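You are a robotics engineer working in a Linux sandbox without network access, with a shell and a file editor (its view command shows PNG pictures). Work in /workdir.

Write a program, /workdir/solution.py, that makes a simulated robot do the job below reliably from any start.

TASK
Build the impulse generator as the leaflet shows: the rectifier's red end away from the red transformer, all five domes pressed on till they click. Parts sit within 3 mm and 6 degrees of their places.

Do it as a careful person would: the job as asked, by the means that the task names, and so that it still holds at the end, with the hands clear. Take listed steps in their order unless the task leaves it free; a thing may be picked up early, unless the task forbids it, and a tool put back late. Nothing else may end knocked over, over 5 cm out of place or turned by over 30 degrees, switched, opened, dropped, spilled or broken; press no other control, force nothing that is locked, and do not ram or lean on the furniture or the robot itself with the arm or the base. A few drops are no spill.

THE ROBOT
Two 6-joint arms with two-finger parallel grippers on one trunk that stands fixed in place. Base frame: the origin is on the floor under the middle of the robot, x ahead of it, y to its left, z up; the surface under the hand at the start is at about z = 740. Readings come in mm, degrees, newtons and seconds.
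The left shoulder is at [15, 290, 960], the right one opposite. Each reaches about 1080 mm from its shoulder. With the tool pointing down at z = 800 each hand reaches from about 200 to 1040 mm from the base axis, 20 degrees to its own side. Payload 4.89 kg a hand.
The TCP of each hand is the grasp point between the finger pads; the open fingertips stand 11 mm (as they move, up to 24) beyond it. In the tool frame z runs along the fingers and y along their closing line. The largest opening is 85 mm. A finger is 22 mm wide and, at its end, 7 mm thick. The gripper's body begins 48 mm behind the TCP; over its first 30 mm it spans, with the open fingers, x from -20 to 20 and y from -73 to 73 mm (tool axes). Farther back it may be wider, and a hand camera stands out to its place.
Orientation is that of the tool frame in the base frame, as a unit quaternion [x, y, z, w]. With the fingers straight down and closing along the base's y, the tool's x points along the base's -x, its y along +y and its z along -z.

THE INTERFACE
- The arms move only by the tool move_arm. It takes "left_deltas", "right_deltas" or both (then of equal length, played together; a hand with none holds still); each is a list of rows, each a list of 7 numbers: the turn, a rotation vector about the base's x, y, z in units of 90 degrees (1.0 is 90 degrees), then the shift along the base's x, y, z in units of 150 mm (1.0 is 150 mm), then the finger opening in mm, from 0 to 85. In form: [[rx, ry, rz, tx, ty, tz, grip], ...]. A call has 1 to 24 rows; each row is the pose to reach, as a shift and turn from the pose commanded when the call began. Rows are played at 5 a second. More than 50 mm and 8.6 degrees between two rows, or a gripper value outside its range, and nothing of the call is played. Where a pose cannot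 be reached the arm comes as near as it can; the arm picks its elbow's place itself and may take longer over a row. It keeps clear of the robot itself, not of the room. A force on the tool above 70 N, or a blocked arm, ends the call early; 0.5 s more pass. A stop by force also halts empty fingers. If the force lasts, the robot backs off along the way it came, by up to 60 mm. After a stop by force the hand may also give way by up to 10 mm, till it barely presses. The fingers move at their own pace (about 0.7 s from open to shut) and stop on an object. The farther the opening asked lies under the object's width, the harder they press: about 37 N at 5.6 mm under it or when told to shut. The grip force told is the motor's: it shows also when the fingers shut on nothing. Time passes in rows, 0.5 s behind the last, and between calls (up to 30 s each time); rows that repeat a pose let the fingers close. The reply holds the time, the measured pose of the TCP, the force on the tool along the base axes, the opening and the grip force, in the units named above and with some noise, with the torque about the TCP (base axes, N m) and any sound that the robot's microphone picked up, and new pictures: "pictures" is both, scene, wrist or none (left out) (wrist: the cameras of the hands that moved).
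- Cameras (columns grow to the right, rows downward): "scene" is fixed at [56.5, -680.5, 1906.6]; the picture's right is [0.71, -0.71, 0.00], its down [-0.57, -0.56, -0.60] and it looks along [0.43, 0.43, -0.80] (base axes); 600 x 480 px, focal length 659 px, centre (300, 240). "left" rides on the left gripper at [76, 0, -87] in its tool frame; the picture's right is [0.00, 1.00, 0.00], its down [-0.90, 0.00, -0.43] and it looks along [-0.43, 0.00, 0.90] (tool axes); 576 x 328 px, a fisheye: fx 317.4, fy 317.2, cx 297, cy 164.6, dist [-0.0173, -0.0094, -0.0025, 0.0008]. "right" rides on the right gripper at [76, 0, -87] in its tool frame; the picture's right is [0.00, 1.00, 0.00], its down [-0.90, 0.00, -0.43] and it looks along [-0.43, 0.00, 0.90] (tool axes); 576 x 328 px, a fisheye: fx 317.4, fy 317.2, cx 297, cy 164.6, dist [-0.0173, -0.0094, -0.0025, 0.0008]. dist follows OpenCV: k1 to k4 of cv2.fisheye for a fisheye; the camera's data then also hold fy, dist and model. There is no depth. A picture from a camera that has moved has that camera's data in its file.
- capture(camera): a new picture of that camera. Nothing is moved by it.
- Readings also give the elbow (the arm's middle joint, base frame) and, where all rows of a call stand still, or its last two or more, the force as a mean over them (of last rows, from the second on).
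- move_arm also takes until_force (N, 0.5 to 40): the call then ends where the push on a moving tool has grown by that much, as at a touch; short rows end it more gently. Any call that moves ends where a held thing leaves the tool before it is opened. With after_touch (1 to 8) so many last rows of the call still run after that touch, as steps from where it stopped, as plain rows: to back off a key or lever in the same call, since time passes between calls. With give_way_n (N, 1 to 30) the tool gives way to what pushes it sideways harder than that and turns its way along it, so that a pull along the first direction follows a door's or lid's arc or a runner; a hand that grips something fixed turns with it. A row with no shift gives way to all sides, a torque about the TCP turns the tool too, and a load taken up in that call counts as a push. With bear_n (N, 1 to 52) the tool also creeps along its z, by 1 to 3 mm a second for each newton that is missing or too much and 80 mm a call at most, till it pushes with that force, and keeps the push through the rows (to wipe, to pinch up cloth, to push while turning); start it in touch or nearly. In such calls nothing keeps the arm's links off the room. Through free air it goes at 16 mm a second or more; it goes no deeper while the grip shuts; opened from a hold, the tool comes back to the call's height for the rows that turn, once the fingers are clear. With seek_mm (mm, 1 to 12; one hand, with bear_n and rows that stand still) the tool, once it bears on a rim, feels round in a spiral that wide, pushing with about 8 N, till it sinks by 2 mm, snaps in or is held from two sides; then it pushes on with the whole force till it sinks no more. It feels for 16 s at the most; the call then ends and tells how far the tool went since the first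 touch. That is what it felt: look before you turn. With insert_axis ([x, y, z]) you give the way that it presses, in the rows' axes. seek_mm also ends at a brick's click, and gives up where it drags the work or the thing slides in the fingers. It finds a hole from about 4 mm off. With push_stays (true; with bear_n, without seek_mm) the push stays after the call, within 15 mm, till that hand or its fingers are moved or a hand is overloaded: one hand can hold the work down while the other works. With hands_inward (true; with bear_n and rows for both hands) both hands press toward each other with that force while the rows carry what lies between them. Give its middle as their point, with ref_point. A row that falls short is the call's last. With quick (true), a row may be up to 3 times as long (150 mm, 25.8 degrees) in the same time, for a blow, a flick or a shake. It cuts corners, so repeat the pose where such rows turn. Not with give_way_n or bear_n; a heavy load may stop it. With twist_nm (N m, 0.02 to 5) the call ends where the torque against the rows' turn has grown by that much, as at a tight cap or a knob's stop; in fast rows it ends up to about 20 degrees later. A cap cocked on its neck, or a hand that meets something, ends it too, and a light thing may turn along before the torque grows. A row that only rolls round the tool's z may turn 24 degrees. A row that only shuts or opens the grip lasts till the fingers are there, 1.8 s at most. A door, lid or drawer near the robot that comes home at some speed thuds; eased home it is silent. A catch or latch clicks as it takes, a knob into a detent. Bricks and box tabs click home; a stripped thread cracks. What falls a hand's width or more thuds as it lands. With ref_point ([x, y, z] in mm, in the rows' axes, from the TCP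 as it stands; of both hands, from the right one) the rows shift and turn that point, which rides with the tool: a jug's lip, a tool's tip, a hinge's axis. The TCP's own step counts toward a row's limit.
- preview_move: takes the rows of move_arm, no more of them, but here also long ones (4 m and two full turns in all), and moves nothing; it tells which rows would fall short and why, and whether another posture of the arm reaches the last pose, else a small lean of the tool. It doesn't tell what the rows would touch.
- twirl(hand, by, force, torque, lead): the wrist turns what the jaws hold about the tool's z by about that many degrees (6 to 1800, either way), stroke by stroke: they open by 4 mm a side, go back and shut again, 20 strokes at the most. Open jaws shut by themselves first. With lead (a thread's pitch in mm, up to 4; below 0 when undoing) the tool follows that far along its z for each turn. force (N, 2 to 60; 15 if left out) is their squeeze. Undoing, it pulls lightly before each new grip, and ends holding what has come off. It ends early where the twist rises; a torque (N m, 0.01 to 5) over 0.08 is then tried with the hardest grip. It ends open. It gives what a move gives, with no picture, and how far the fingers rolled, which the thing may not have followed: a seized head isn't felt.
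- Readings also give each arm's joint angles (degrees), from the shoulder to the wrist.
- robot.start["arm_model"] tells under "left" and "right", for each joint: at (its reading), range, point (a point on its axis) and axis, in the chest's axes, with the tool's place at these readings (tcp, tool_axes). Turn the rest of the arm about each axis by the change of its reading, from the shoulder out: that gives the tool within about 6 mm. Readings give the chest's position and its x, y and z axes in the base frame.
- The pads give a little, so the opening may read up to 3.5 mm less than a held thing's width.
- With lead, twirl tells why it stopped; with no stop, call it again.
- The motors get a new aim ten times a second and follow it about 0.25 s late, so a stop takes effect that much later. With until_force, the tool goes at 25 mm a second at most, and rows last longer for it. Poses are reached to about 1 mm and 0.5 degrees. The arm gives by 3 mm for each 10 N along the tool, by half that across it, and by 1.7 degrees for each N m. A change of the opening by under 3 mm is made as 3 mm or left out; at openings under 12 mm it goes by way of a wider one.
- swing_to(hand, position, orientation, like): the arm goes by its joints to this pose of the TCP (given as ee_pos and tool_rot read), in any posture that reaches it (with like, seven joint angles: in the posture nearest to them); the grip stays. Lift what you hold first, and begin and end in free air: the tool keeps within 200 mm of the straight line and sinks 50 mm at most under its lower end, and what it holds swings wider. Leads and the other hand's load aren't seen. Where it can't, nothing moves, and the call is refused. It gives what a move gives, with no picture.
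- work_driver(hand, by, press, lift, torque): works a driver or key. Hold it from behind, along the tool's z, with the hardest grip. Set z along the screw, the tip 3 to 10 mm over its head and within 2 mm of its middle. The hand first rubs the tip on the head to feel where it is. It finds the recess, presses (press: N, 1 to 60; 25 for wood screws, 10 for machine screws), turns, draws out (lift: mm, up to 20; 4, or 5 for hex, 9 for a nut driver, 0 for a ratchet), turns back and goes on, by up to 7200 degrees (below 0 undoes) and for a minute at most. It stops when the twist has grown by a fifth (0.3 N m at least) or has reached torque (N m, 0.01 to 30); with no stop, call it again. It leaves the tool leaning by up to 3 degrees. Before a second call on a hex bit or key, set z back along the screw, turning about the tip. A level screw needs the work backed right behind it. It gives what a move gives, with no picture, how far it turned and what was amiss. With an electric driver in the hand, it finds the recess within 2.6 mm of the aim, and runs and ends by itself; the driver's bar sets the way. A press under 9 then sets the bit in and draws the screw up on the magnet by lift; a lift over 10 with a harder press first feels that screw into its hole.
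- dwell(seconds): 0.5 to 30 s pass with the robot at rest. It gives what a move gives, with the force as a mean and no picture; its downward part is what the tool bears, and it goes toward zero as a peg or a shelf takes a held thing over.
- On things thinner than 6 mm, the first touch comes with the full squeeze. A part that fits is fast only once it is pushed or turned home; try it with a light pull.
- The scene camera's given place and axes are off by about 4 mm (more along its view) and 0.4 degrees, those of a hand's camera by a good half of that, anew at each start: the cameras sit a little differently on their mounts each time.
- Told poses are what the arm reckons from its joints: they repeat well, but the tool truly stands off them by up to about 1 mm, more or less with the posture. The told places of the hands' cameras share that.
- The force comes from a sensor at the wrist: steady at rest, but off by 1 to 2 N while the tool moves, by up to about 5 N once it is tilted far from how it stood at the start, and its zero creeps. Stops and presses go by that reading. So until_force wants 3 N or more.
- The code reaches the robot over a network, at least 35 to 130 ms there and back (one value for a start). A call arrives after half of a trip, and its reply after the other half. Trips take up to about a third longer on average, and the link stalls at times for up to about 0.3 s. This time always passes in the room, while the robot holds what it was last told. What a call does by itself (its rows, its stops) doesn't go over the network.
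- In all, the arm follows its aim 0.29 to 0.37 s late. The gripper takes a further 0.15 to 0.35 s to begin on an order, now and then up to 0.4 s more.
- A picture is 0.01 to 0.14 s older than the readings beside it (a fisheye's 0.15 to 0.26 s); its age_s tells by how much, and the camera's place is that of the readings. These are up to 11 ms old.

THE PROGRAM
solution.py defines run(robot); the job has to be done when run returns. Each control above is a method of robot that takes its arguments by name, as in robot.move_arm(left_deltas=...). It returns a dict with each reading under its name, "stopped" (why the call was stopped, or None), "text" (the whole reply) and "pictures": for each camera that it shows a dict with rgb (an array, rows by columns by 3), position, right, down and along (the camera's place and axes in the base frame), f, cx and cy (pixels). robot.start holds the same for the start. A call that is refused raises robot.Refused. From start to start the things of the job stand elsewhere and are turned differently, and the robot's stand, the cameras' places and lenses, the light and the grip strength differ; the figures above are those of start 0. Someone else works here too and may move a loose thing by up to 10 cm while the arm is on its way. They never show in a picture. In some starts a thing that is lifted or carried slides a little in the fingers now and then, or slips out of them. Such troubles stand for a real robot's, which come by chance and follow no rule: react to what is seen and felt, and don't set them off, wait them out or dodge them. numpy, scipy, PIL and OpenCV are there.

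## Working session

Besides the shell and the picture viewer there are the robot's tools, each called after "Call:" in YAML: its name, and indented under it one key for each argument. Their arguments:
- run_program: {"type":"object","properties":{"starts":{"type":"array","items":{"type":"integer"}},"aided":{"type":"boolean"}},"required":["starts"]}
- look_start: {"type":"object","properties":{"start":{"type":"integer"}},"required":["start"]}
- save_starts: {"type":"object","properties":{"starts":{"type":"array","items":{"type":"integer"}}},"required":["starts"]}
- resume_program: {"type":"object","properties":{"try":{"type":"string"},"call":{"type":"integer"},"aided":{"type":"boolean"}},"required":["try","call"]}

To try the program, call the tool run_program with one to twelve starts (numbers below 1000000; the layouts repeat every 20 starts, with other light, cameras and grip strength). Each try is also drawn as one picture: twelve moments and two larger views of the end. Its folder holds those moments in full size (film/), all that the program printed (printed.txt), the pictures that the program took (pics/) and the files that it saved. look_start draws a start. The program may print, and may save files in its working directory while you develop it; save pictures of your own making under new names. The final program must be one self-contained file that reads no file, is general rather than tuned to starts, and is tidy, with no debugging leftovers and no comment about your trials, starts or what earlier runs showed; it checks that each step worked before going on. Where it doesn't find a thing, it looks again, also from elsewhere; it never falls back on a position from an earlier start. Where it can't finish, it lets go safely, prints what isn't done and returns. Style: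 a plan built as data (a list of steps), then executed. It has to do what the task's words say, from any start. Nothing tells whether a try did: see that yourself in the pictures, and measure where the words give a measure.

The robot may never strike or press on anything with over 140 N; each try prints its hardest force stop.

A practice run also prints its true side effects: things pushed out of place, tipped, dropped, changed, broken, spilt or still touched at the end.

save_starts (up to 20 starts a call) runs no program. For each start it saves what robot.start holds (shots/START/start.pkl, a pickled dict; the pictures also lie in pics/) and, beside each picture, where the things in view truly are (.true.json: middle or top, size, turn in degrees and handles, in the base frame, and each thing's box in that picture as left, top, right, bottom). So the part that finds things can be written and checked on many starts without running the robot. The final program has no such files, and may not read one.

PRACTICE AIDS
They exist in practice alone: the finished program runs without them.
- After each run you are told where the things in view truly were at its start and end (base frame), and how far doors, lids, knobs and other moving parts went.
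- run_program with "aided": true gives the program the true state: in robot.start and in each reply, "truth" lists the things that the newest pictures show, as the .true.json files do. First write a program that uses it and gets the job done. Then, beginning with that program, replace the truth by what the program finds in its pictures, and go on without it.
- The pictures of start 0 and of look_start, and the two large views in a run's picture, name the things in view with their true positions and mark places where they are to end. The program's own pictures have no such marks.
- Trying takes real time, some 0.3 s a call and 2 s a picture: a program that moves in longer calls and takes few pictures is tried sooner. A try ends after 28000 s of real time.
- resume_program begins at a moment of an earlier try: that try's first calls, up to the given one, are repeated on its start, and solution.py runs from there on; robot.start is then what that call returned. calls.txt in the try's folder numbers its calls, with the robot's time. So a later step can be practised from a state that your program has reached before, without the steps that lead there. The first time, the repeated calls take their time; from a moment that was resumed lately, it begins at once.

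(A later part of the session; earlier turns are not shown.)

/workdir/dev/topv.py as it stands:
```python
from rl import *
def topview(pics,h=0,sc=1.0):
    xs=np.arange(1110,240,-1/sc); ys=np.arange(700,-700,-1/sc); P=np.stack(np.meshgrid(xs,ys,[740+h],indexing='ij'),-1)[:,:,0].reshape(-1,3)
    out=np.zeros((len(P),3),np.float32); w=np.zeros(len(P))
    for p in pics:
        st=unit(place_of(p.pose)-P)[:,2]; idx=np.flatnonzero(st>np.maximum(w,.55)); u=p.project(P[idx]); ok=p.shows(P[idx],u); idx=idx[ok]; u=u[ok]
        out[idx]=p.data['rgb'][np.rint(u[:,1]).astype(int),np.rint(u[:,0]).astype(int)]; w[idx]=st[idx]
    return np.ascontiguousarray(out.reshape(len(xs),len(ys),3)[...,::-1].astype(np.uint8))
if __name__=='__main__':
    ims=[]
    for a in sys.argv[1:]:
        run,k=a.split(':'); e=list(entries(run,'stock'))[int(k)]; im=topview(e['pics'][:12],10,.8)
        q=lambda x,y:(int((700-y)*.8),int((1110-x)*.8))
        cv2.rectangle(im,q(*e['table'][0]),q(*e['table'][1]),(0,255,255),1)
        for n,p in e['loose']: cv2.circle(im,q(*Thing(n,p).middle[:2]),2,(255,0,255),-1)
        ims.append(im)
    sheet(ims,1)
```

```bash
cd /workdir; cat src/40_find.py
```

```text
# ------------------------------------------------------------------ finding things

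CELL = 3.0
AREA = np.array([[240.0, -700.0], [1110.0, 700.0]])     # where things may stand
TABLE = 740.0
PLATE_GIVE = (5, 5, 0, 0, 0, 3)
LYING = turn(Y * 90)                                    # lays a shape's z along x
SURE = {**dict.fromkeys(COLUMNS + STICKS, 0.45),         # likenesses that leave no doubt
        'tail resistor': 0.55, CUP: 0.46, DOME: 0.69}
ATTITUDES = [turn(Z * 360 * k / count) @ turn(Y * 22.5 * step)
             for step, count in enumerate((1, 6, 11, 15, 16, 15, 11, 6, 1)) for k in range(count)]


class Overview:
    """Several pictures, without the known things, laid onto level planes and averaged."""

    def __init__(self, pictures, known=()):
        self.pictures, self.layers, self.maps = pictures, {}, {}
        known = [thing for thing in known if thing.name != 'socket']
        self.covers = [picture.covered(known) for picture in pictures]
        steps = [np.arange(low, high, CELL) for low, high in AREA.T]
        self.places = np.stack(np.meshgrid(*steps, [TABLE], indexing='ij'), -1)[:, :, 0]

    def layer(self, height):
        """For each picture: the cells that it shows at this height, their pixels and weights."""
        if height not in self.layers:
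            points, self.layers[height] = self.places.reshape(-1, 3) + Z * height, []
            for picture, cover in zip(self.pictures, self.covers):
                steep = unit(place_of(picture.pose) - points)[:, 2]
                cells = np.flatnonzero(steep > 0.68)
                pixels = picture.project(points[cells])
                shown = picture.shows(points[cells], pixels)
                shown[shown] = ~cover[tuple(pixels[shown].astype(int).T[::-1])]
                columns, rows = np.rint(pixels[shown]).astype(np.int16).T
                cells = cells[shown].astype(np.int32)
                self.layers[height].append((cells, rows, columns, np.float16(steep[cells] ** 2)))
        return self.layers[height]

    def map(self, paint, height):
        if (paint, height) not in self.maps:
            total, weight = np.zeros((2, self.places.size // 3), np.float32)
            for picture, (cells, rows, columns, weights) in zip(self.pictures, self.layer(height)):
                total[cells] += picture.paint(paint)[rows, columns] / 255 * weights
                weight[cells] += weights
            self.maps[paint, height] = (total / (weight + 1e-3)).reshape(self.places.shape[:2])
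        return self.maps[paint, height]

    def mean(self, paint, height, spots, yaw=0.0):
        """For each cell, the paint's share at these spots around it."""
        cells = np.rint(apply(turn(Z * yaw), spots)[:, :2] / CELL).astype(int)
        reach = np.abs(cells).max()
        kernel = np.zeros((2 * reach + 1,) * 2, np.float32)
        np.add.at(kernel, tuple((cells + reach).T), 1 / len(cells))
        return cv2.filter2D(self.map(paint, height), -1, kernel, borderType=cv2.BORDER_CONSTANT)

    def within(self, pose, low, high):
        """Which cells lie in a rectangle of this pose's frame."""
        local = apply(inverse(pose), self.places)[..., :2]
        return ((local > low) & (local < high)).all(-1)

    def peaks(self, scorer, yaws, count=1, allowed=True):
        """The best places and yaws by the scorer, as poses on the table with their scores."""
        scores = np.array([scorer(yaw) for yaw in yaws])
        best, found = np.where(allowed, scores.max(0), -np.inf), []
        for _ in range(count):
            cell = np.unravel_index(best.argmax(), best.shape)
            yaw = yaws[scores[(slice(None), *cell)].argmax()]
            found.append((shift(self.places[cell]) @ turn(Z * yaw), best[cell]))
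            best[length(self.places - self.places[cell]) < 22] = -np.inf
        return found

    def best_views(self, place, count=6):
        shown = [picture for picture in self.pictures if picture.shows(place[None])[0]
                 and unit(place_of(picture.pose) - place)[2] > 0.62]
        return sorted(shown, key=lambda picture: length(place_of(picture.pose) - place))[:count]


def patch(half_x, half_y, x=0.0, y=0.0, step=CELL):
    return block((x - half_x, y - half_y, 0), (x + half_x, y + half_y, 0), step)


def circle(radius, colour):
    return ring(radius, 0, CELL)[:, :3] + post(colour)


def find_plate(view):
    def scorer(yaw):
        rings = sum(view.mean(colour, 16, circle(28.5, colour), yaw)
                    for colour in ('yellow', 'blue', 'brown'))
        return (rings + view.mean('grey', 16, patch(90, 144, step=9), yaw)
                + view.mean('red', 16, circle(20, 'red'), yaw)) / 5

    pose, score = view.peaks(scorer, np.arange(-180, 180, 4))[0]
    if score > 0.4:
        pose = Match(SHAPES['plate'], view.pictures).refine(
            shift(Z * PLATE_THICK) @ pose, PLATE_GIVE, reaches=(6, 4, 3))
        return Thing('plate', pose)


def calibrate(plate, pictures, others):
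    """Corrects the plate's pose and the cameras' mounts, each of these from several guesses."""
    cameras = list(dict.fromkeys(picture.camera for picture in pictures))
    for camera in cameras:
        match = Match(plate.shape, [own for own in pictures if own.camera is camera], others)
        fits = []
        for guess in grid(0.8, 0.8, np.eye(6)[3:5]):
            camera.mount = guess
            pose = match.refine(plate.pose, PLATE_GIVE, reaches=(5, 3, 2, 1.5), cameras=[camera])
            fits.append((match.edge_scores(pose)[0], camera.mount, pose))
        _, camera.mount, plate.pose = max(fits, key=lambda fit: fit[0])
    plate.pose = Match(plate.shape, pictures, others).refine(plate.pose, PLATE_GIVE, cameras=cameras)


def find_table(view, plate):
    """The corners of the green top round the plate."""
    green = cv2.erode((view.map('table', 0) > 0.7).astype(np.uint8), np.ones((3, 3), np.uint8))
    patches = cv2.connectedComponents(green, connectivity=4)[1]
    around = patches[view.within(plate.pose, (-150, -200), (150, 200))]
    places = view.places[patches == np.bincount(around, around > 0).argmax(), :2]
    return np.array([places.min(0), places.max(0)])


class Clutter:
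    """What stands on the blue table next to this one: all through which no top has been seen.

    What stands at the back of it, like its leaflet, may overhang and counts as tall all over.
    """

    def __init__(self, table):
        axes = (np.arange(*table[:, 0], 6), table[1, 1] + np.arange(45, 285, 6),
                TABLE + np.arange(3, 285, 6))
        self.points = np.stack(np.meshgrid(*axes, indexing='ij'), -1)
        self.solid = self.points[..., 2] < TABLE + 175
        self.back = self.points[..., 0, 0] > table[0, 0] + 350
        self.carve([])

    def carve(self, pictures):
        for picture in pictures:
            bare = np.maximum(picture.paint('table'), picture.paint('blue'))
            bare = cv2.erode(bare, np.ones((5, 5))) > 127
            points = self.points[self.solid]
            pixels = picture.project(points)
            through = picture.shows(points, pixels)
            through[through] = bare[tuple(pixels[through].astype(int).T[::-1])]
            self.solid[self.solid] = ~through
            self.solid = np.logical_and.accumulate(self.solid, axis=2)
        tall = binary_erosion(self.solid[..., 0] & self.back, iterations=3, border_value=1)
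        taken = self.solid | binary_dilation(tall, np.ones((3, 3)), 4)[..., None]
        self.hull = self.points[taken & ~binary_erosion(taken)]


def find_rack(view):
    def scorer(yaw):
        return (view.mean('wood', 8, patch(92, 52, step=6), yaw)
                - view.mean('wood', 8, frame_of(101, 61, 0, 6)[:, :3], yaw))

    pose, score = view.peaks(scorer, np.arange(-90, 90, 4))[0]
    if score > 0.35:
        match = Match(SHAPES['rack'], view.best_views(place_of(pose)))
        return Thing('rack', match.refine(pose, (5, 5, 0, 0, 0, 3), reaches=(5, 3, 2)))


def find_leaflet(view):
    ends = np.vstack([patch(0, 9, 8, y) for y in (-228, 228)])

    def scorer(yaw):
        face = sum(view.mean('table', height, patch(0, 204, height * 143 / 265), yaw)
                   for height in (16, 88))
        return (view.mean('table', 8, patch(3, 204, -10), yaw) - face
                + view.mean('table', 16, ends, yaw) / 2
                + view.mean('grey', 88, patch(0, 204, 88 * 143 / 265), yaw) / 2)

    pose, score = view.peaks(scorer, np.arange(-45, 46, 2))[0]
    if score > 0.9:
        match = Match(SHAPES['leaflet'], view.pictures)
        return Thing('leaflet', match.refine(pose, (5, 5, 0, 0, 0, 2), reaches=(8, 5, 3)))


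def likely_places(view, shape, rest, count, allowed, by_edges=False):
    """Where the overview has the paints that the shape shows when it rests so."""
    eye = apply(inverse(rest), (100, 0, 5000))
    points, paints = shape.patches(eye, rest[2, :3])
    groups = {paint: apply(rest, points[paints == paint]) for paint in set(paints)}
    points, _, paints = shape.skin
    for paint in set(paints) - set(groups) - {'', 'grey', 'metal'}:
        groups[paint] = apply(rest, points[paints == paint] * (0.4, 0.4, 1))
    if by_edges:
        groups['edges'] = apply(rest, shape.edges(eye)[:, :3])
    around = patch(66, 66)
    gaps = cKDTree(apply(rest, shape.hull) * (1, 1, 0)).query(around)[0]
    halo = around[(gaps > 6) & (gaps < 10)]

    def contrast(paint, spots, yaw):
        height = 8 * round(spots[:, 2].mean() / 8)
        return view.mean(paint, height, spots, yaw) - 0.7 * view.mean(paint, height, halo, yaw)

    yaws = [0] if abs(rest[2, 2]) > 0.9 else np.arange(0, 360, 15)
    peaks = view.peaks(lambda yaw: sum(contrast(*group, yaw) for group in groups.items()),
                       yaws, count, allowed)
    return [pose @ rest for pose, score in peaks if score > (0.1 if by_edges else 0.25)]


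def grounded(shape, attitude, place):
    """The pose in this attitude with the shape's middle over the place and its lowest point on it."""
    lowest = apply(attitude, shape.hull)[:, 2].min()
    return shift(place - np.r_[apply(attitude, shape.middle)[:2], lowest]) @ attitude


def fit_resting(name, pose, match, reach):
    """The pose of a part that rests within about this reach of the given pose."""
    thing = Thing(name, pose)
    tilt = 10 * thing.fallen
    yaws = [0] if not (name in STICKS or tilt) else range(-18, 19, 6) if reach > 5 else (-6, 0, 6)
    pose = match.search([turned_about(thing.middle, yaw) @ pose for yaw in yaws], grid(reach, 1.5))
    if name in STICKS:
        return match.refine(pose, (3, 3, 3, 0, 6, 5), pose @ inverse(LYING), (4, 3, 2, 1.5))
    pivot, depth = shift(match.shape.middle), 1.5 * thing.fallen
    pose = match.refine(pose, (3, 3, depth, tilt, tilt, 0), pose @ pivot,
                        (5, 4, 3, 2) if tilt else (3, 2))
    if name != DOME:
        pose = max((pose @ turn(Z * yaw) for yaw in range(-45, 45, 5)),
                   key=lambda trial: match.edge_scores(trial, grid(0.5, 0.5)).max())
    return match.refine(pose, (2, 2, depth, tilt, tilt, 5 * (name != DOME)), pose @ pivot,
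                        (2, 1.5, 1.5))


def settled(name, pose, match, ground):
    """The part's pose, set level on the ground if it is nearly so."""
    if name in STICKS and abs(pose[2, 3] - ground - 9) < 2.5 and abs(pose[2, 2]) < 0.085:
        flat = shift((*place_of(pose)[:2], ground + 9)) @ turn(Z * heading(pose[:3, 2]))
        return match.refine(flat @ LYING, (2, 2, 0, 0, 0, 3), flat, (2, 1.5))
    if Thing(name, pose).fallen and abs(pose[2, 3] - ground) < 3 and pose[2, 2] > 0.99:
        return fit_resting(name, shift((*place_of(pose)[:2], ground)), match, 1.5)
    return pose


def rests_freely(name, pose):
    """Whether a round part can lie so without leaning on something."""
    tilt = length(swing(Z, pose[:3, 2]))
    if name == DOME:
        return not 5 < tilt < 155
    return tilt < 5 or 84 < tilt < 98 or (name == CUP and 148 < tilt < 166)


def best_apart(rated, distance):
    """Of these (merit, place), the places from the best on, but none near a better one."""
    places = []
    for _, place in sorted(rated, key=lambda pair: -pair[0]):
        if all(length(place - other) > distance for other in places):
            places.append(place)
    return places


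def overlap(first, second):
    """Whether two parts would have to stand in each other."""
    return length(first.middle - second.middle) < 12 or any(
        a.shape.contains(apply(inverse(a.pose), b.hull)).mean() > 0.06
        for a, b in ((first, second), (second, first)))


class Search:
    """Finds the loose parts in some pictures.

    A trial is a part in a pose with its merit, which is 1 where the pictures leave no doubt.
    """

    def __init__(self, pictures, bench):
        self.bench, self.found, self.trials = bench, [], []
        self.view = view = Overview(pictures, bench.built)
        self.free = (view.within(np.eye(4), bench.table[0] - 25, bench.table[1] + (25, 200))
                     & ~view.within(bench.leaflet.pose, (-10, -215), (290, 215))
                     & (cKDTree(bench.clutter.hull).query(view.places, distance_upper_bound=9)[0] > 8))

    def first_look(self):
        """The plainer a part looks, the later it is sought, so that it isn't taken for another."""
        for name in (*COLUMNS, CUP, *STICKS, DOME):
            for pose in self.laid_out(name):
                self.try_pose(name, pose)
            self.accept(1.0)

    def look_again(self, known):
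        """Sees which parts have stayed; the others may be anywhere, in any attitude."""
        for thing in known:
            self.try_pose(thing.name, thing.pose)
        self.accept(0.85)
        bench = self.bench
        self.view = Overview(self.view.pictures, bench.built + self.found)
        self.free &= self.view.within(np.eye(4), bench.table[0] - 5, bench.table[1] + (5, 200))
        for name in self.missing:
            for pose in self.laid_out(name):
                self.try_pose(name, pose)
            self.try_fallen(name)

    @property
    def missing(self):
        return self.bench.wanted - Counter(thing.name for thing in self.found)

    def fits_in(self, thing):
        return not any(overlap(thing, other) for other in self.found + self.bench.built)

    def match(self, name, place):
        return Match(SHAPES[name], self.view.best_views(place), self.bench.built + self.found)

    def places(self, name, rest, cells, by_edges=False):
        count = self.missing[name] + (6 if SHAPES[name].inside else 3)
        return likely_places(self.view, SHAPES[name], rest, count, cells & self.free, by_edges)

    def try_pose(self, name, pose):
        thing = Thing(name, pose)
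        match = self.match(name, thing.middle)
        odds = 0.87 ** sum(length(thing.middle - place) < 25 for place in self.bench.tried_in_vain)
        if match.paint_scores(pose)[0] > 0.2:
            thing.pose = fit_resting(name, pose, match, 6 if thing.fallen else 3)
            if thing.fallen:
                ground = self.bench.ground(thing.middle)
                thing.pose = settled(name, thing.pose, match, ground)
                lift = max(abs(thing.hull[:, 2].min() - ground) - 3, 0)
                odds *= (1 if rests_freely(name, thing.pose) else 0.75) / (1 + (lift / 8) ** 2)
            self.trials.append((odds * match.likeness(thing.pose) / SURE[name], thing))

    def laid_out(self, name):
        """Likely poses as the kit is laid out: standing on the table, a stick also raised."""
        view, bench = self.view, self.bench
        low = ~view.within(bench.plate.pose, (-105, -160), (105, 160))
        rests = [(np.eye(4), low)]
        if name in STICKS:
            raised = view.within(bench.plate.pose, (-115, -170), (115, 170))
            if bench.rack:
                raised |= view.within(bench.rack.pose, (-105, -65), (105, 65))
            rests = [(shift(Z * 10) @ LYING, low), (shift(Z * 23) @ LYING, raised)]
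        return [pose for rest, cells in rests for pose in self.places(name, rest, cells)]

    def try_fallen(self, name):
        """Seeks a part in any attitude, on the plate and the rack too."""
        on_plate = self.view.within(self.bench.plate.pose, np.negative(PLATE_HALF), PLATE_HALF)
        if name in COLUMNS:
            for ground, cells in ((0 * Z, ~on_plate), (PLATE_THICK * Z, on_plate)):
                lying = grounded(SHAPES[name], turn(Y * 92), ground)
                for pose in self.places(name, shift(ground), cells, by_edges=True):
                    self.try_pose(name, pose)
                for pose in self.places(name, lying, cells, by_edges=True):
                    self.try_pose(name, pose)
                    self.try_pose(name, turned_about(Thing(name, pose).middle, 180) @ pose)
        elif name in STICKS:
            for pose in self.laid_out(name):
                turned = [turned_about(place_of(pose), yaw) @ pose for yaw in range(0, 360, 10)]
                self.try_pose(name, self.match(name, place_of(pose)).search(turned, grid(12, 2)))
        else:
            places = [place_of(pose) for pose in self.places(DOME, np.eye(4), ~on_plate)]
            for place in places + self.round_things_on_plate():
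                self.try_attitudes(name, np.r_[place[:2], self.bench.ground(place)])

    def round_things_on_plate(self):
        """Their places; paint is of no use for this on the grey plate."""
        scans, posts = [], [place_of(tower[0].pose) for tower in self.bench.towers.values()]
        for tile in apply(self.bench.plate.pose, patch(76, 133, step=38)):
            match = self.match(DOME, tile)
            poses = [grounded(match.shape, turn(Y * tilt), tile) for tilt in (0, 180)]
            thing = Thing(DOME, match.search(poses, grid(19, 2)))
            if length((thing.middle - posts)[:, :2]).min() > 28 and self.fits_in(thing):
                scans.append((match.likeness(thing.pose), thing.middle))
        return best_apart(scans, 20)[:3]

    def try_attitudes(self, name, place):
        match = self.match(name, place + Z * 15)
        poses = sorted((match.search([grounded(match.shape, attitude, place)], grid(8, 2))
                        for attitude in ATTITUDES), key=match.likeness)
        for freely in (True, False):
            for pose in [pose for pose in poses if rests_freely(name, pose) == freely][-3:]:
                self.try_pose(name, pose)

    def accept(self, least):
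        for merit, thing in sorted(self.trials, key=lambda trial: -trial[0]):
            if merit > least and self.missing[thing.name] and self.fits_in(thing):
                self.found.append(thing)
                gaps = length((self.view.places - thing.middle)[..., :2])
                self.free &= gaps > thing.shape.radius + 8

    def doubts(self):
        """The places that call for a closer look."""
        return best_apart([(merit, thing.middle) for merit, thing in self.trials
                           if merit > 0.5 and self.missing[thing.name] and self.fits_in(thing)], 40)
```

```bash
cd /workdir; cat dev/debug.py; cat dev/ev.sh; cat dev/rl.py; cat dev/t_new2.py | head -50
```

```text
# ================= development only
import pickle, time, traceback
_S = dict(robot=None, truth={}, log=[], calls=0, t=0.0, pics=0, ims=[])
_out = open('log.txt', 'w')
def _say(*a):
    print(f"[{_S['calls']} {_S['t']:.0f}s]", *a, file=_out, flush=True)
_print = print
def print(*a, **k):
    _print(*a, **k)
    if 'file' not in k: _say('PRINT', *a)
class _Robot:
    def __init__(s, r): s.r = r; s.start = r.start; s.Refused = r.Refused
    def __getattr__(s, name):
        def call(**k):
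            rep = getattr(s.r, name)(**k); _S['calls'] += 1; _S['t'] = rep.get('time_s', _S['t'])
            t = rep.get('truth')
            if t: _S['truth'] = t['things'] if isinstance(t, dict) else t
            txt = rep['text']
            odd = [l for l in txt.splitlines() if l.startswith('heard') or 'out of reach' in l]
            if odd or (rep.get('stopped') and 'until_force' not in k): _say('   !', rep.get('stopped'), *odd)
            if rep.get('stopped') and 'until_force' in k and 'grown' not in str(rep.get('stopped')) and _S.get('st') != str(rep['stopped'])[:12]:
                _S['st'] = str(rep['stopped'])[:12]; _say('   stop text:', rep['stopped'])
            return rep
        return call
def _err(name, pose):
    c = [t for t in _S['truth'] if t['name'] == name]
    if not c: return ''
    m = apply(pose, SHAPES[name].middle); t = min(c, key=lambda t: length(m - t['centre']))
    yaw = wrap(heading(pose[:3, 2]) - t['yaw'], 180) if name in STICKS else wrap(heading(pose[:3, 0]) - t['yaw'], 90) * (name != DOME)
    tilt = math.degrees(math.asin(abs(pose[2, 2]))) if name in STICKS else math.degrees(math.acos(min(1, pose[2, 2])))
    return f"err {(m - t['centre']).round(1)} yaw {yaw:.1f} tilt {tilt:.1f}/{t['tilt']}"
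def _crop(pic, things, text, half=130, sc=1.5):
    u0 = pic.project(np.mean([t.middle for t in things], 0)); M = np.array([[sc, 0, sc * (half - u0[0])], [0, sc, sc * (half - u0[1])]])
    im = cv2.warpAffine(np.ascontiguousarray(pic.data['rgb'][..., ::-1]), M, (int(2 * half * sc),) * 2, flags=cv2.INTER_CUBIC)
    for k, t in enumerate(things):
        for _, c in Match(t.shape, [pic], [o for o in things if o is not t and o.name != 'socket']).curves(t.pose):
            for u in pic.project(apply(t.pose, c[:, :3])):
                q = np.round((u - u0 + half) * sc).astype(int)
                if 0 <= q.min() and q.max() < len(im): im[q[1], q[0]] = (255, 0, 255) if k == 0 else (0, 0, 255)
    cv2.putText(im, f"{_S['calls']} {text}", (3, 12), 0, .42, (0, 255, 255), 1)
    cv2.imwrite(f"ov_{_S['calls']:04d}_{text.split()[0]}.jpg", im, [1, 92])
def _keep(tag, pics, **k):
    _S['log'].append(dict(tag=tag, call=_S['calls'], truth=_S['truth'], pics=[dict(n=p.n, side=p.side, data={a: b for a, b in p.data.items() if a != 'rgb'}, tool=p.tool, opening=p.opening, mount=p.camera.mount.copy(), gains=p.camera.gains) for p in pics], **k))
def _wrap(cls, name):
    def deco(f):
        old = getattr(cls, name)
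        setattr(cls, name, lambda *a, **k: f(old, *a, **k))
    return deco
def _tp(tool):
    yaw, off = yaw_and_swing(tool); return f"{place_of(tool).round(1)} yaw {yaw:.0f} off {length(off):.0f}"
@_wrap(Hand, 'look')
def _(old, h, *g):
    p = old(h, *g); p.n = _S['calls']; p.side = h.side; return p
@_wrap(Hand, 'feel')
def _(old, h, goal, force, step):
    r = old(h, goal, force, step)
    if r: _say(f"   touch {(place_of(h.tool) - place_of(goal)).round(1)} from goal, F {h.reading('wrist_force')} open {h.opening}")
    return r
@_wrap(Builder, 'take_stock')
def _(old, b, pics, known=None):
    t0 = time.process_time(); old(b, pics, known)
    _keep('stock', pics, known=known and [(t.name, t.pose) for t in known], loose=[(t.name, t.pose) for t in b.bench.loose], built=[(t.name, t.pose) for t in b.bench.built], fixed={k: getattr(b.bench, k) and getattr(b.bench, k).pose for k in ('plate', 'leaflet', 'rack')}, table=b.bench.table, clutter=np.packbits(b.bench.clutter.solid))
    _say(f"stock {len(b.bench.loose)}/{b.bench.wanted.total()} cpu {time.process_time() - t0:.0f} plate {place_of(b.bench.plate.pose).round(1)}", [(t.name[:5], *t.middle.round().astype(int).tolist()) for t in b.bench.loose])
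@_wrap(Builder, 'look_closely')
def _(old, b, t, pics):
    before = t.pose
    try: old(b, t, pics)
    finally:
        _keep('close', pics, name=t.name, before=before, pose=t.pose)
        _say(f"  close {t.name} {t.middle.round(1)} moved {length(place_of(t.pose) - place_of(before)):.1f} like {b.bench.match(t, pics).likeness(t.pose):.2f}", _err(t.name, t.pose))
        _crop(pics[-1], [t], 'close ' + t.name, *((130, 1.5) if t.fallen else (65, 3)))
@_wrap(Builder, 'pick')
def _(old, b, t, goals):
    h = old(b, t, goals)
    _say(f"  picked {t.name} by {h.side} {_tp(h.tool)} open {h.opening} hold {place_of(h.hold).round(1)}" if h else f"  no grip for {t.name}")
    return h
@_wrap(Builder, 'check_hold')
def _(old, b, h, pic):
    before = h.hold
    try: return old(b, h, pic)
    finally:
        d = h.hold @ inverse(before); now = pic.tool @ h.hold; m = Match(h.load.shape, [pic])
        _keep('hold', [pic], name=h.load.name, before=before, hold=h.hold)
        _say(f"  hold {h.load.name} shift {(apply(h.hold, h.load.shape.middle) - apply(before, h.load.shape.middle)).round(1)} turn {rotation_vector(d).round(1)} like {m.likeness(now):.2f} open {h.opening}", _err(h.load.name, now), '| before', _err(h.load.name, pic.tool @ before))
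        _S['pic'] = pic
        _crop(pic, [Thing(h.load.name, now)], 'hold ' + h.load.name)
@_wrap(Builder, 'lower')
def _(old, b, h, tool, leeway):
    r = old(b, h, tool, leeway); _say(f"  lower {h.load.name} -> {r} at {_tp(tool)} part {apply(tool @ h.hold, h.load.shape.middle).round(1)}"); return r
@_wrap(Builder, 'sits')
def _(old, b, step, pics):
    bases = b.bench.bases(step.posts); seat = seat_on(step.part, bases); r = old(b, step, pics)
    t = (b.bench.bridges[step.posts] if step.part in STICKS else b.bench.towers[step.posts[0]][-1]) if r else Thing(step.part, seat)
    _keep('sits', pics, name=step.part, seat=seat, pose=t.pose, ok=r, bases=[(x.name, x.pose) for x in bases], built=[(x.name, x.pose) for x in b.bench.built])
    _say(f"  sits {r} off seat {(place_of(t.pose) - place_of(seat)).round(1)} like {Match(t.shape, pics).likeness(t.pose):.2f}", _err(t.name, t.pose))
    _crop(pics[-1], [t], 'sits ' + t.name, 100, 2); return r
@_wrap(Builder, 'carry_out')
def _(old, b, step):
    _say('STEP', step, f'cpu {time.process_time():.0f}'); return old(b, step)
_run = run
def run(robot):
    try: _run(_Robot(robot))
    except Exception: print(traceback.format_exc()[-1500:])
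    finally:
        _say('END', f'cpu {time.process_time():.0f}'); pickle.dump(_S['log'], open('log.pkl', 'wb')); _print('calls', _S['calls'], 'time', _S['t'])
import os, random
_N = int(os.getcwd().rsplit('start', 1)[1]) if 'start' in os.getcwd() and os.getcwd().rsplit('start', 1)[1].isdigit() else -1
_say('start', _N, os.getcwd())
def _drop(b, h, goal, rng):
    """carry toward goal and open the fingers on the way"""
    up = at_height(h.aim, CRUISE); h.move(up)
    n = max(3, math.ceil(length(place_of(goal) - place_of(up)) / 45)); k = rng.randrange(1, n)
    goal = shift(place_of(goal) - place_of(up)) @ up
    rows = [[0, 0, 0, *((place_of(goal) - place_of(up)) * (i + 1) / n / 150), h.grip if i < k - 2 else 60] for i in range(n)]
    h.reply = h.robot.move_arm(**{f'{h.side}_deltas': np.array(rows, float).tolist()}); h.aim = h.tool; h.grip = 60.
    h.set_grip(60); _say('NOTE dropped', h.load.name); h.load = None
@_wrap(Builder, 'hand_over')
def _(old, b, h, pitch):
    _say(f'NOTE hand_over {h.load.name} from {h.side} pitch {pitch:.0f}'); r = old(b, h, pitch); _say('NOTE taken over'); return r
def _topple(b, t, rng):
    """let a part fall from a leaning hand over a free place"""
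    goals = b.bench.parking(t); h = b.pick(t, goals)
    if not h: return
    tool = b.plan_release(h, goals).tool; h.move(*b.route(h, at_height(tool, CRUISE)))
    yaw = h.wrist(tool)[1] + rng.uniform(-40, 40)
    h.move(tool_pose((*place_of(tool)[:2], TABLE + (90 if t.name in COLUMNS else 125)), yaw, -40 if t.name in COLUMNS else -65), rest=2)
    h.set_grip(70); t.pose = shift((*place_of(h.tool @ h.hold)[:2], TABLE)); b.bench.loose.append(Thing('tail resistor', t.pose)); h.load = None; _say('NOTE dropped', t.name); h.move(at_height(tool, CRUISE))
if 1000 <= _N < 2000:
    def _run(robot):
        b = Builder(robot); b.set_up(); rng = random.Random(_N)
        for name in (CUP, DOME, CUP, DOME):
            try: _topple(b, rng.choice([t for t in b.bench.loose if t.name == name]), rng)
            except Setback as x: _say('NOTE', x); break
        b.bench.loose = [t for t in b.bench.loose if t.name != 'tail resistor'] + [t for t in b.bench.loose if t.name == 'tail resistor'][:1]
        for _ in range(3):
            try:
                b.free_hands(); b.take_stock(b.sweep(), b.bench.loose); fallen = [t for t in b.bench.loose if t.fallen]
                _say('NOTE fallen', [(t.name, _err(t.name, t.pose)) for t in fallen])
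                if not fallen: break
                for t in fallen: b.move_aside(t)
            except Setback as x: print(x)
        b.withdraw()
if 2000 <= _N < 3000:
    _rng = random.Random(_N); _S['drops'] = set(_rng.sample(range(18), 3)); _S['fetches'] = 0
    @_wrap(Builder, 'fetch')
    def _(old, b, name, goals):
        h = old(b, name, goals); _S['fetches'] += 1
        if _S['fetches'] - 1 in _S['drops']:
            goal = b.plan_release(h, goals).tool; up = at_height(h.aim, CRUISE); share = _rng.choice((0, 0, .3, .6))
            h.move(at_height(up, CRUISE - _rng.uniform(0, 60) * (share == 0)))
            if share: h.move(*b.route(h, between(up, at_height(goal, CRUISE), share)))
            g = h.grip; h.set_grip(g + 14); h.set_grip(g); _say('NOTE dropped', name, share); raise Setback('injected drop')
        return h
#!/bin/bash
# events of note in the runs that match
for d in /workdir/runs/$1*; do [ -f $d/log.pkl ] || continue; echo "== $(basename $d) $(tail -1 $d/log.txt)"; python - $d/log.txt <<'P'
import sys,re
for l in open(sys.argv[1]):
    l=l.rstrip(); show='PRINT' in l or '-> False' in l or 'no grip' in l or ('!' in l and 'snap' not in l) or 'NOTE' in l
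    m=re.search(r'moved ([\d.]+) like ([\d.]+)',l); show|=bool(m and (float(m[1])>6 or float(m[2])<.45))
    m=re.search(r'hold .* shift \[(.*?)\] turn \[(.*?)\] like ([\d.]+)',l); show|=bool(m and (max(abs(float(x)) for x in m[1].split())>2.3 or max(abs(float(x)) for x in m[2].split())>5 or float(m[3])<.45))
    m=re.search(r'sits (\w+).* like ([\d.]+)',l); show|=bool(m and m[1]=='True' and float(m[2])<.4)
    m=re.search(r'stock (\d+)/(\d+)',l); show|=bool(m and m[1]!=m[2])
    if show and 'is built' not in l: print(l[:215] if 'stock' not in l else l[:40])
P
done
from common import *
def files(run):
    caps=[int(l.split()[0]) for l in open(f'/workdir/runs/{run}/calls.txt') if l.split()[-1]=='capture']
    fs=sorted((f for f in glob.glob(f'/workdir/runs/{run}/pics/*.png') if '/000_' not in f),key=lambda f:int(os.path.basename(f).split('_')[0]))
    return dict(zip(caps,fs))
def entries(run,*tags):
    F=files(run)
    for e in pickle.load(open(f'/workdir/runs/{run}/log.pkl','rb')):
        if tags and e['tag'] not in tags: continue
        ps=[]
        for p in e['pics']:
            c=Camera(); c.mount=p['mount']; c.gains=p['gains']
            ps.append(Picture(dict(p['data'],rgb=np.ascontiguousarray(cv2.imread(F[p['n']])[...,::-1])),c,p['tool'],p['opening']))
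        e['pics']=ps; e['run']=run; yield e
def runs(*pats): return [os.path.basename(os.path.dirname(f)) for p in pats for f in sorted(glob.glob(f'/workdir/runs/{p}*/log.pkl'))]
def truth_of(e,name,pose,tol=15):
    c=[t for t in e['truth'] if t['name']==name]; m=apply(pose,SHAPES[name].middle)
    t=min(c,key=lambda t:length(m-t['centre'])) if c else None
    return t if t and length(m-t['centre'])<tol else None
from rl import *
from topv import topview
class R: pass
def bench_of(e):
    F=e['fixed']; B=Bench(Thing('plate',F['plate']),e['table'],Thing('leaflet',F['leaflet']),Thing('rack',F['rack']))
    for n,p in e['built']:
        if n in('socket','transformer'): continue
        if n in STICKS: B.add(Thing(n,p),min(TRACKS,key=lambda t:length((apply(F['plate'],(post(t[0])+post(t[1]))/2)-place_of(p))[:2])))
        else: B.add(Thing(n,p),(min(POSTS,key=lambda c:length((place_of(B.towers[c][0].pose)-place_of(p))[:2])),))
    return B
if __name__=='__main__':
  ims=[]
  for run,k in (('017_start112',0),('017_start119',1),('017_start109',2),('017_start109',3),('017_start110',1)):
    for i,e in enumerate(entries(run,'stock')):
        if i==0: first=e
        if i==k: break
    B=bench_of(e); B.clutter.carve(first['pics']); pics=e['pics'][:12] if k else e['pics']; B.clutter.carve(pics); t0=time.process_time()
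    S=Search(pics,B); S.look_again([Thing(*x) for x in (e['known'] or e['loose'])]); S.accept(.72); B.loose=S.found
    new=[(round(m,2),t.name[:5],t.middle.round().tolist()) for m,t in sorted(S.trials,key=lambda x:-x[0]) if not any(length(t.middle-Thing(*x).middle)<5 for x in (e['known'] or e['loose']))]
    print(run,k,len(B.clutter.hull),dict(S.missing),'%.0fs'%(time.process_time()-t0),new[:4])
    r=R(); r.start=pickle.load(open('/workdir/shots/0/start.pkl','rb')); b=Builder(r); b.bench=B
    for h in b.hands: h.aim=h.home
    for t in B.loose:
        if t.middle[1]>B.table[1,1]:
            c=choose_grip(b.hands,t,B.room([t]),[(0.,p) for p in alike(CUP,seat_on(CUP,B.bases(['yellow'])))]); print('   grip',t.middle.round(),c.cost,c.hand and (c.opening,yaw_and_swing(c.tool)))
    c=B.clutter.hull; im=topview(pics[:12],10,.6); q=lambda x,y:(int((700-y)*.6),int((1110-x)*.6))
    for x,y,z in c[np.argsort(c[:,2])]: cv2.circle(im,q(x,y),1,tuple(int(k) for k in cv2.applyColorMap(np.uint8([[(z-740)*1.45]]),cv2.COLORMAP_JET)[0,0]),-1)
    ims.append(im[:,:260])
  sheet(ims,5)
```

```bash
cd /workdir; sed -n 1,314p src/20_shapes.py | grep -n "^[A-Z_]* = \|^def \|^class \|    def " ; sed -n '/^def column/,/^def rack/p' src/20_shapes.py | head -120; cat dev/ed.py; grep -h END runs/01[89]*/log.txt
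```

```text
3:def ring(radius, height, spacing=1.6):
11:def line(start, end, spacing=1.6, margin=0.0):
19:def frame_of(half_x, half_y, height, spacing):
24:def moved(curve, pose):
28:def fourfold(*curves):
32:def square_hole(half):
36:def arc(radius, middle, half_height, angles, paint):
41:class Shape:
48:    def __init__(self, outline, creases, square=None, slots=None, inside=None, sole=()):
79:    def in_slot(self, points, margin=0.0):
85:    def contains(self, points):
97:    def unhidden(self, points, eye):
102:    def hides(self, points, eye):
110:    def edges(self, eye):
127:    def skin(self):
140:    def hull(self):
143:    def patches(self, eye, up):
158:class DomeShape(Shape):
161:    def __init__(self, radius=21, skirt=9, top=24):
167:    def edges(self, eye):
179:class Board:
182:    def __init__(self, rim, marks, hull):
185:    def edges(self, eye):
189:    def hides(self, points, eye):
193:def column_shape(paint, radius):
200:def stick_shape(*bands, inside=None):
211:POSTS = {'red': (50, 105), 'brown': (50, 0), 'blue': (50, -105),
213:TRACKS = [('red', 'brown'), ('brown', 'blue'), ('blue', 'white'), ('white', 'yellow')]
216:def post(colour, height=0.0):
220:def plate_shape():
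230:def rack_shape():
235:def leaflet_shape(half=210, run=143, rise=265):
247:SPARK_BALLS = Shape([point for middle in (-8, 8)
249:SHAPES = {
274:COLUMNS = ('yellow capacitor', 'blue capacitor', 'support insulator', 'tail resistor')
275:STICKS = ('rectifier stick', 'green resistor', 'orange resistor', 'spark gap tube')
277:WIDTHS = {**dict.fromkeys(COLUMNS, 36.0), 'tail resistor': 34.0, CUP: 42.0, DOME: 42.0,
279:WAISTS = {**dict.fromkeys(COLUMNS, [(9, 40), (47, 36)]),    # heights and widths for a side grip
284:class Thing:
289:    def shape(self):
293:    def middle(self):
297:    def hull(self):
301:    def fallen(self):
306:    def toppled(self):
310:    def hides(self, points, eye):
def column_shape(paint, radius):
    outline = [(0, 0, ''), (20, 0, 'metal'), (20, 18, 'metal'), (radius, 18, ''),
               (radius, 76, paint), (17, 76, ''), (17.1, 84, 'metal'), (0, 84, 'metal')]
    return Shape(outline, [(20, 0), (20.2, 18), (17, 76), (17.1, 84)], square=(4.9, 84, 94),
                 sole=[square_hole(7.5)])


def stick_shape(*bands, inside=None):
    """A stick along z; the bands give the paint up to each height of its barrel."""
    ball = arc(4.25, 41.4, 4.25, range(-50, 91, 20), 'grey')
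    tail = [(r, -z, paint) for r, z, paint in ball[::-1]]
    barrel = [(9, z, paint) for z, paint in bands]
    outline = tail + [(2.6, -27.1, ''), (8.4, -27.1, '')] + barrel + [(2.6, 27.1, '')] + ball
    return Shape(outline, [(8.4, -27.1)] + [(9, z) for z, _ in bands], inside=inside)


# The plate's frame lies in the middle of its top face.
PLATE_HALF, PLATE_THICK = (95, 150), 14
POSTS = {'red': (50, 105), 'brown': (50, 0), 'blue': (50, -105),
         'white': (-55, -105), 'yellow': (-55, 0)}
TRACKS = [('red', 'brown'), ('brown', 'blue'), ('blue', 'white'), ('white', 'yellow')]


def post(colour, height=0.0):
    return np.array([*POSTS[colour], height], float)


def plate_shape():
    marks = [moved(ring(33, 0.3, 2.5), shift(post(colour))) for colour in list(POSTS)[1:]]
    for first, second in TRACKS:
        side = 4.5 * np.cross(Z, unit(post(second) - post(first)))
        marks += [line(post(first, 0.2) + sign * side, post(second, 0.2) + sign * side, 2.5, 36)
                  for sign in (-1, 1)]
    x, y = PLATE_HALF
    return Board(frame_of(x, y, 0, 6), marks, block((-x, -y, 0), (x, y, 0), 4))


def rack_shape():
def sub(f,a,b):
    f='/workdir/src/'+f; s=open(f).read(); assert s.count(a)==1,(f,a,s.count(a)); open(f,'w').write(s.replace(a,b))
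[425 885s] END cpu 65
[364 748s] END cpu 124
[455 924s] END cpu 66
[460 1023s] END cpu 94
[452 940s] END cpu 97
[512 1057s] END cpu 211
[486 1023s] END cpu 234
[643 1478s] END cpu 420
[480 1024s] END cpu 204
[560 1252s] END cpu 221
[658 1562s] END cpu 399
[424 878s] END cpu 95
[433 928s] END cpu 94
[627 1477s] END cpu 382
[428 851s] END cpu 71
[63 179s] END cpu 65
```

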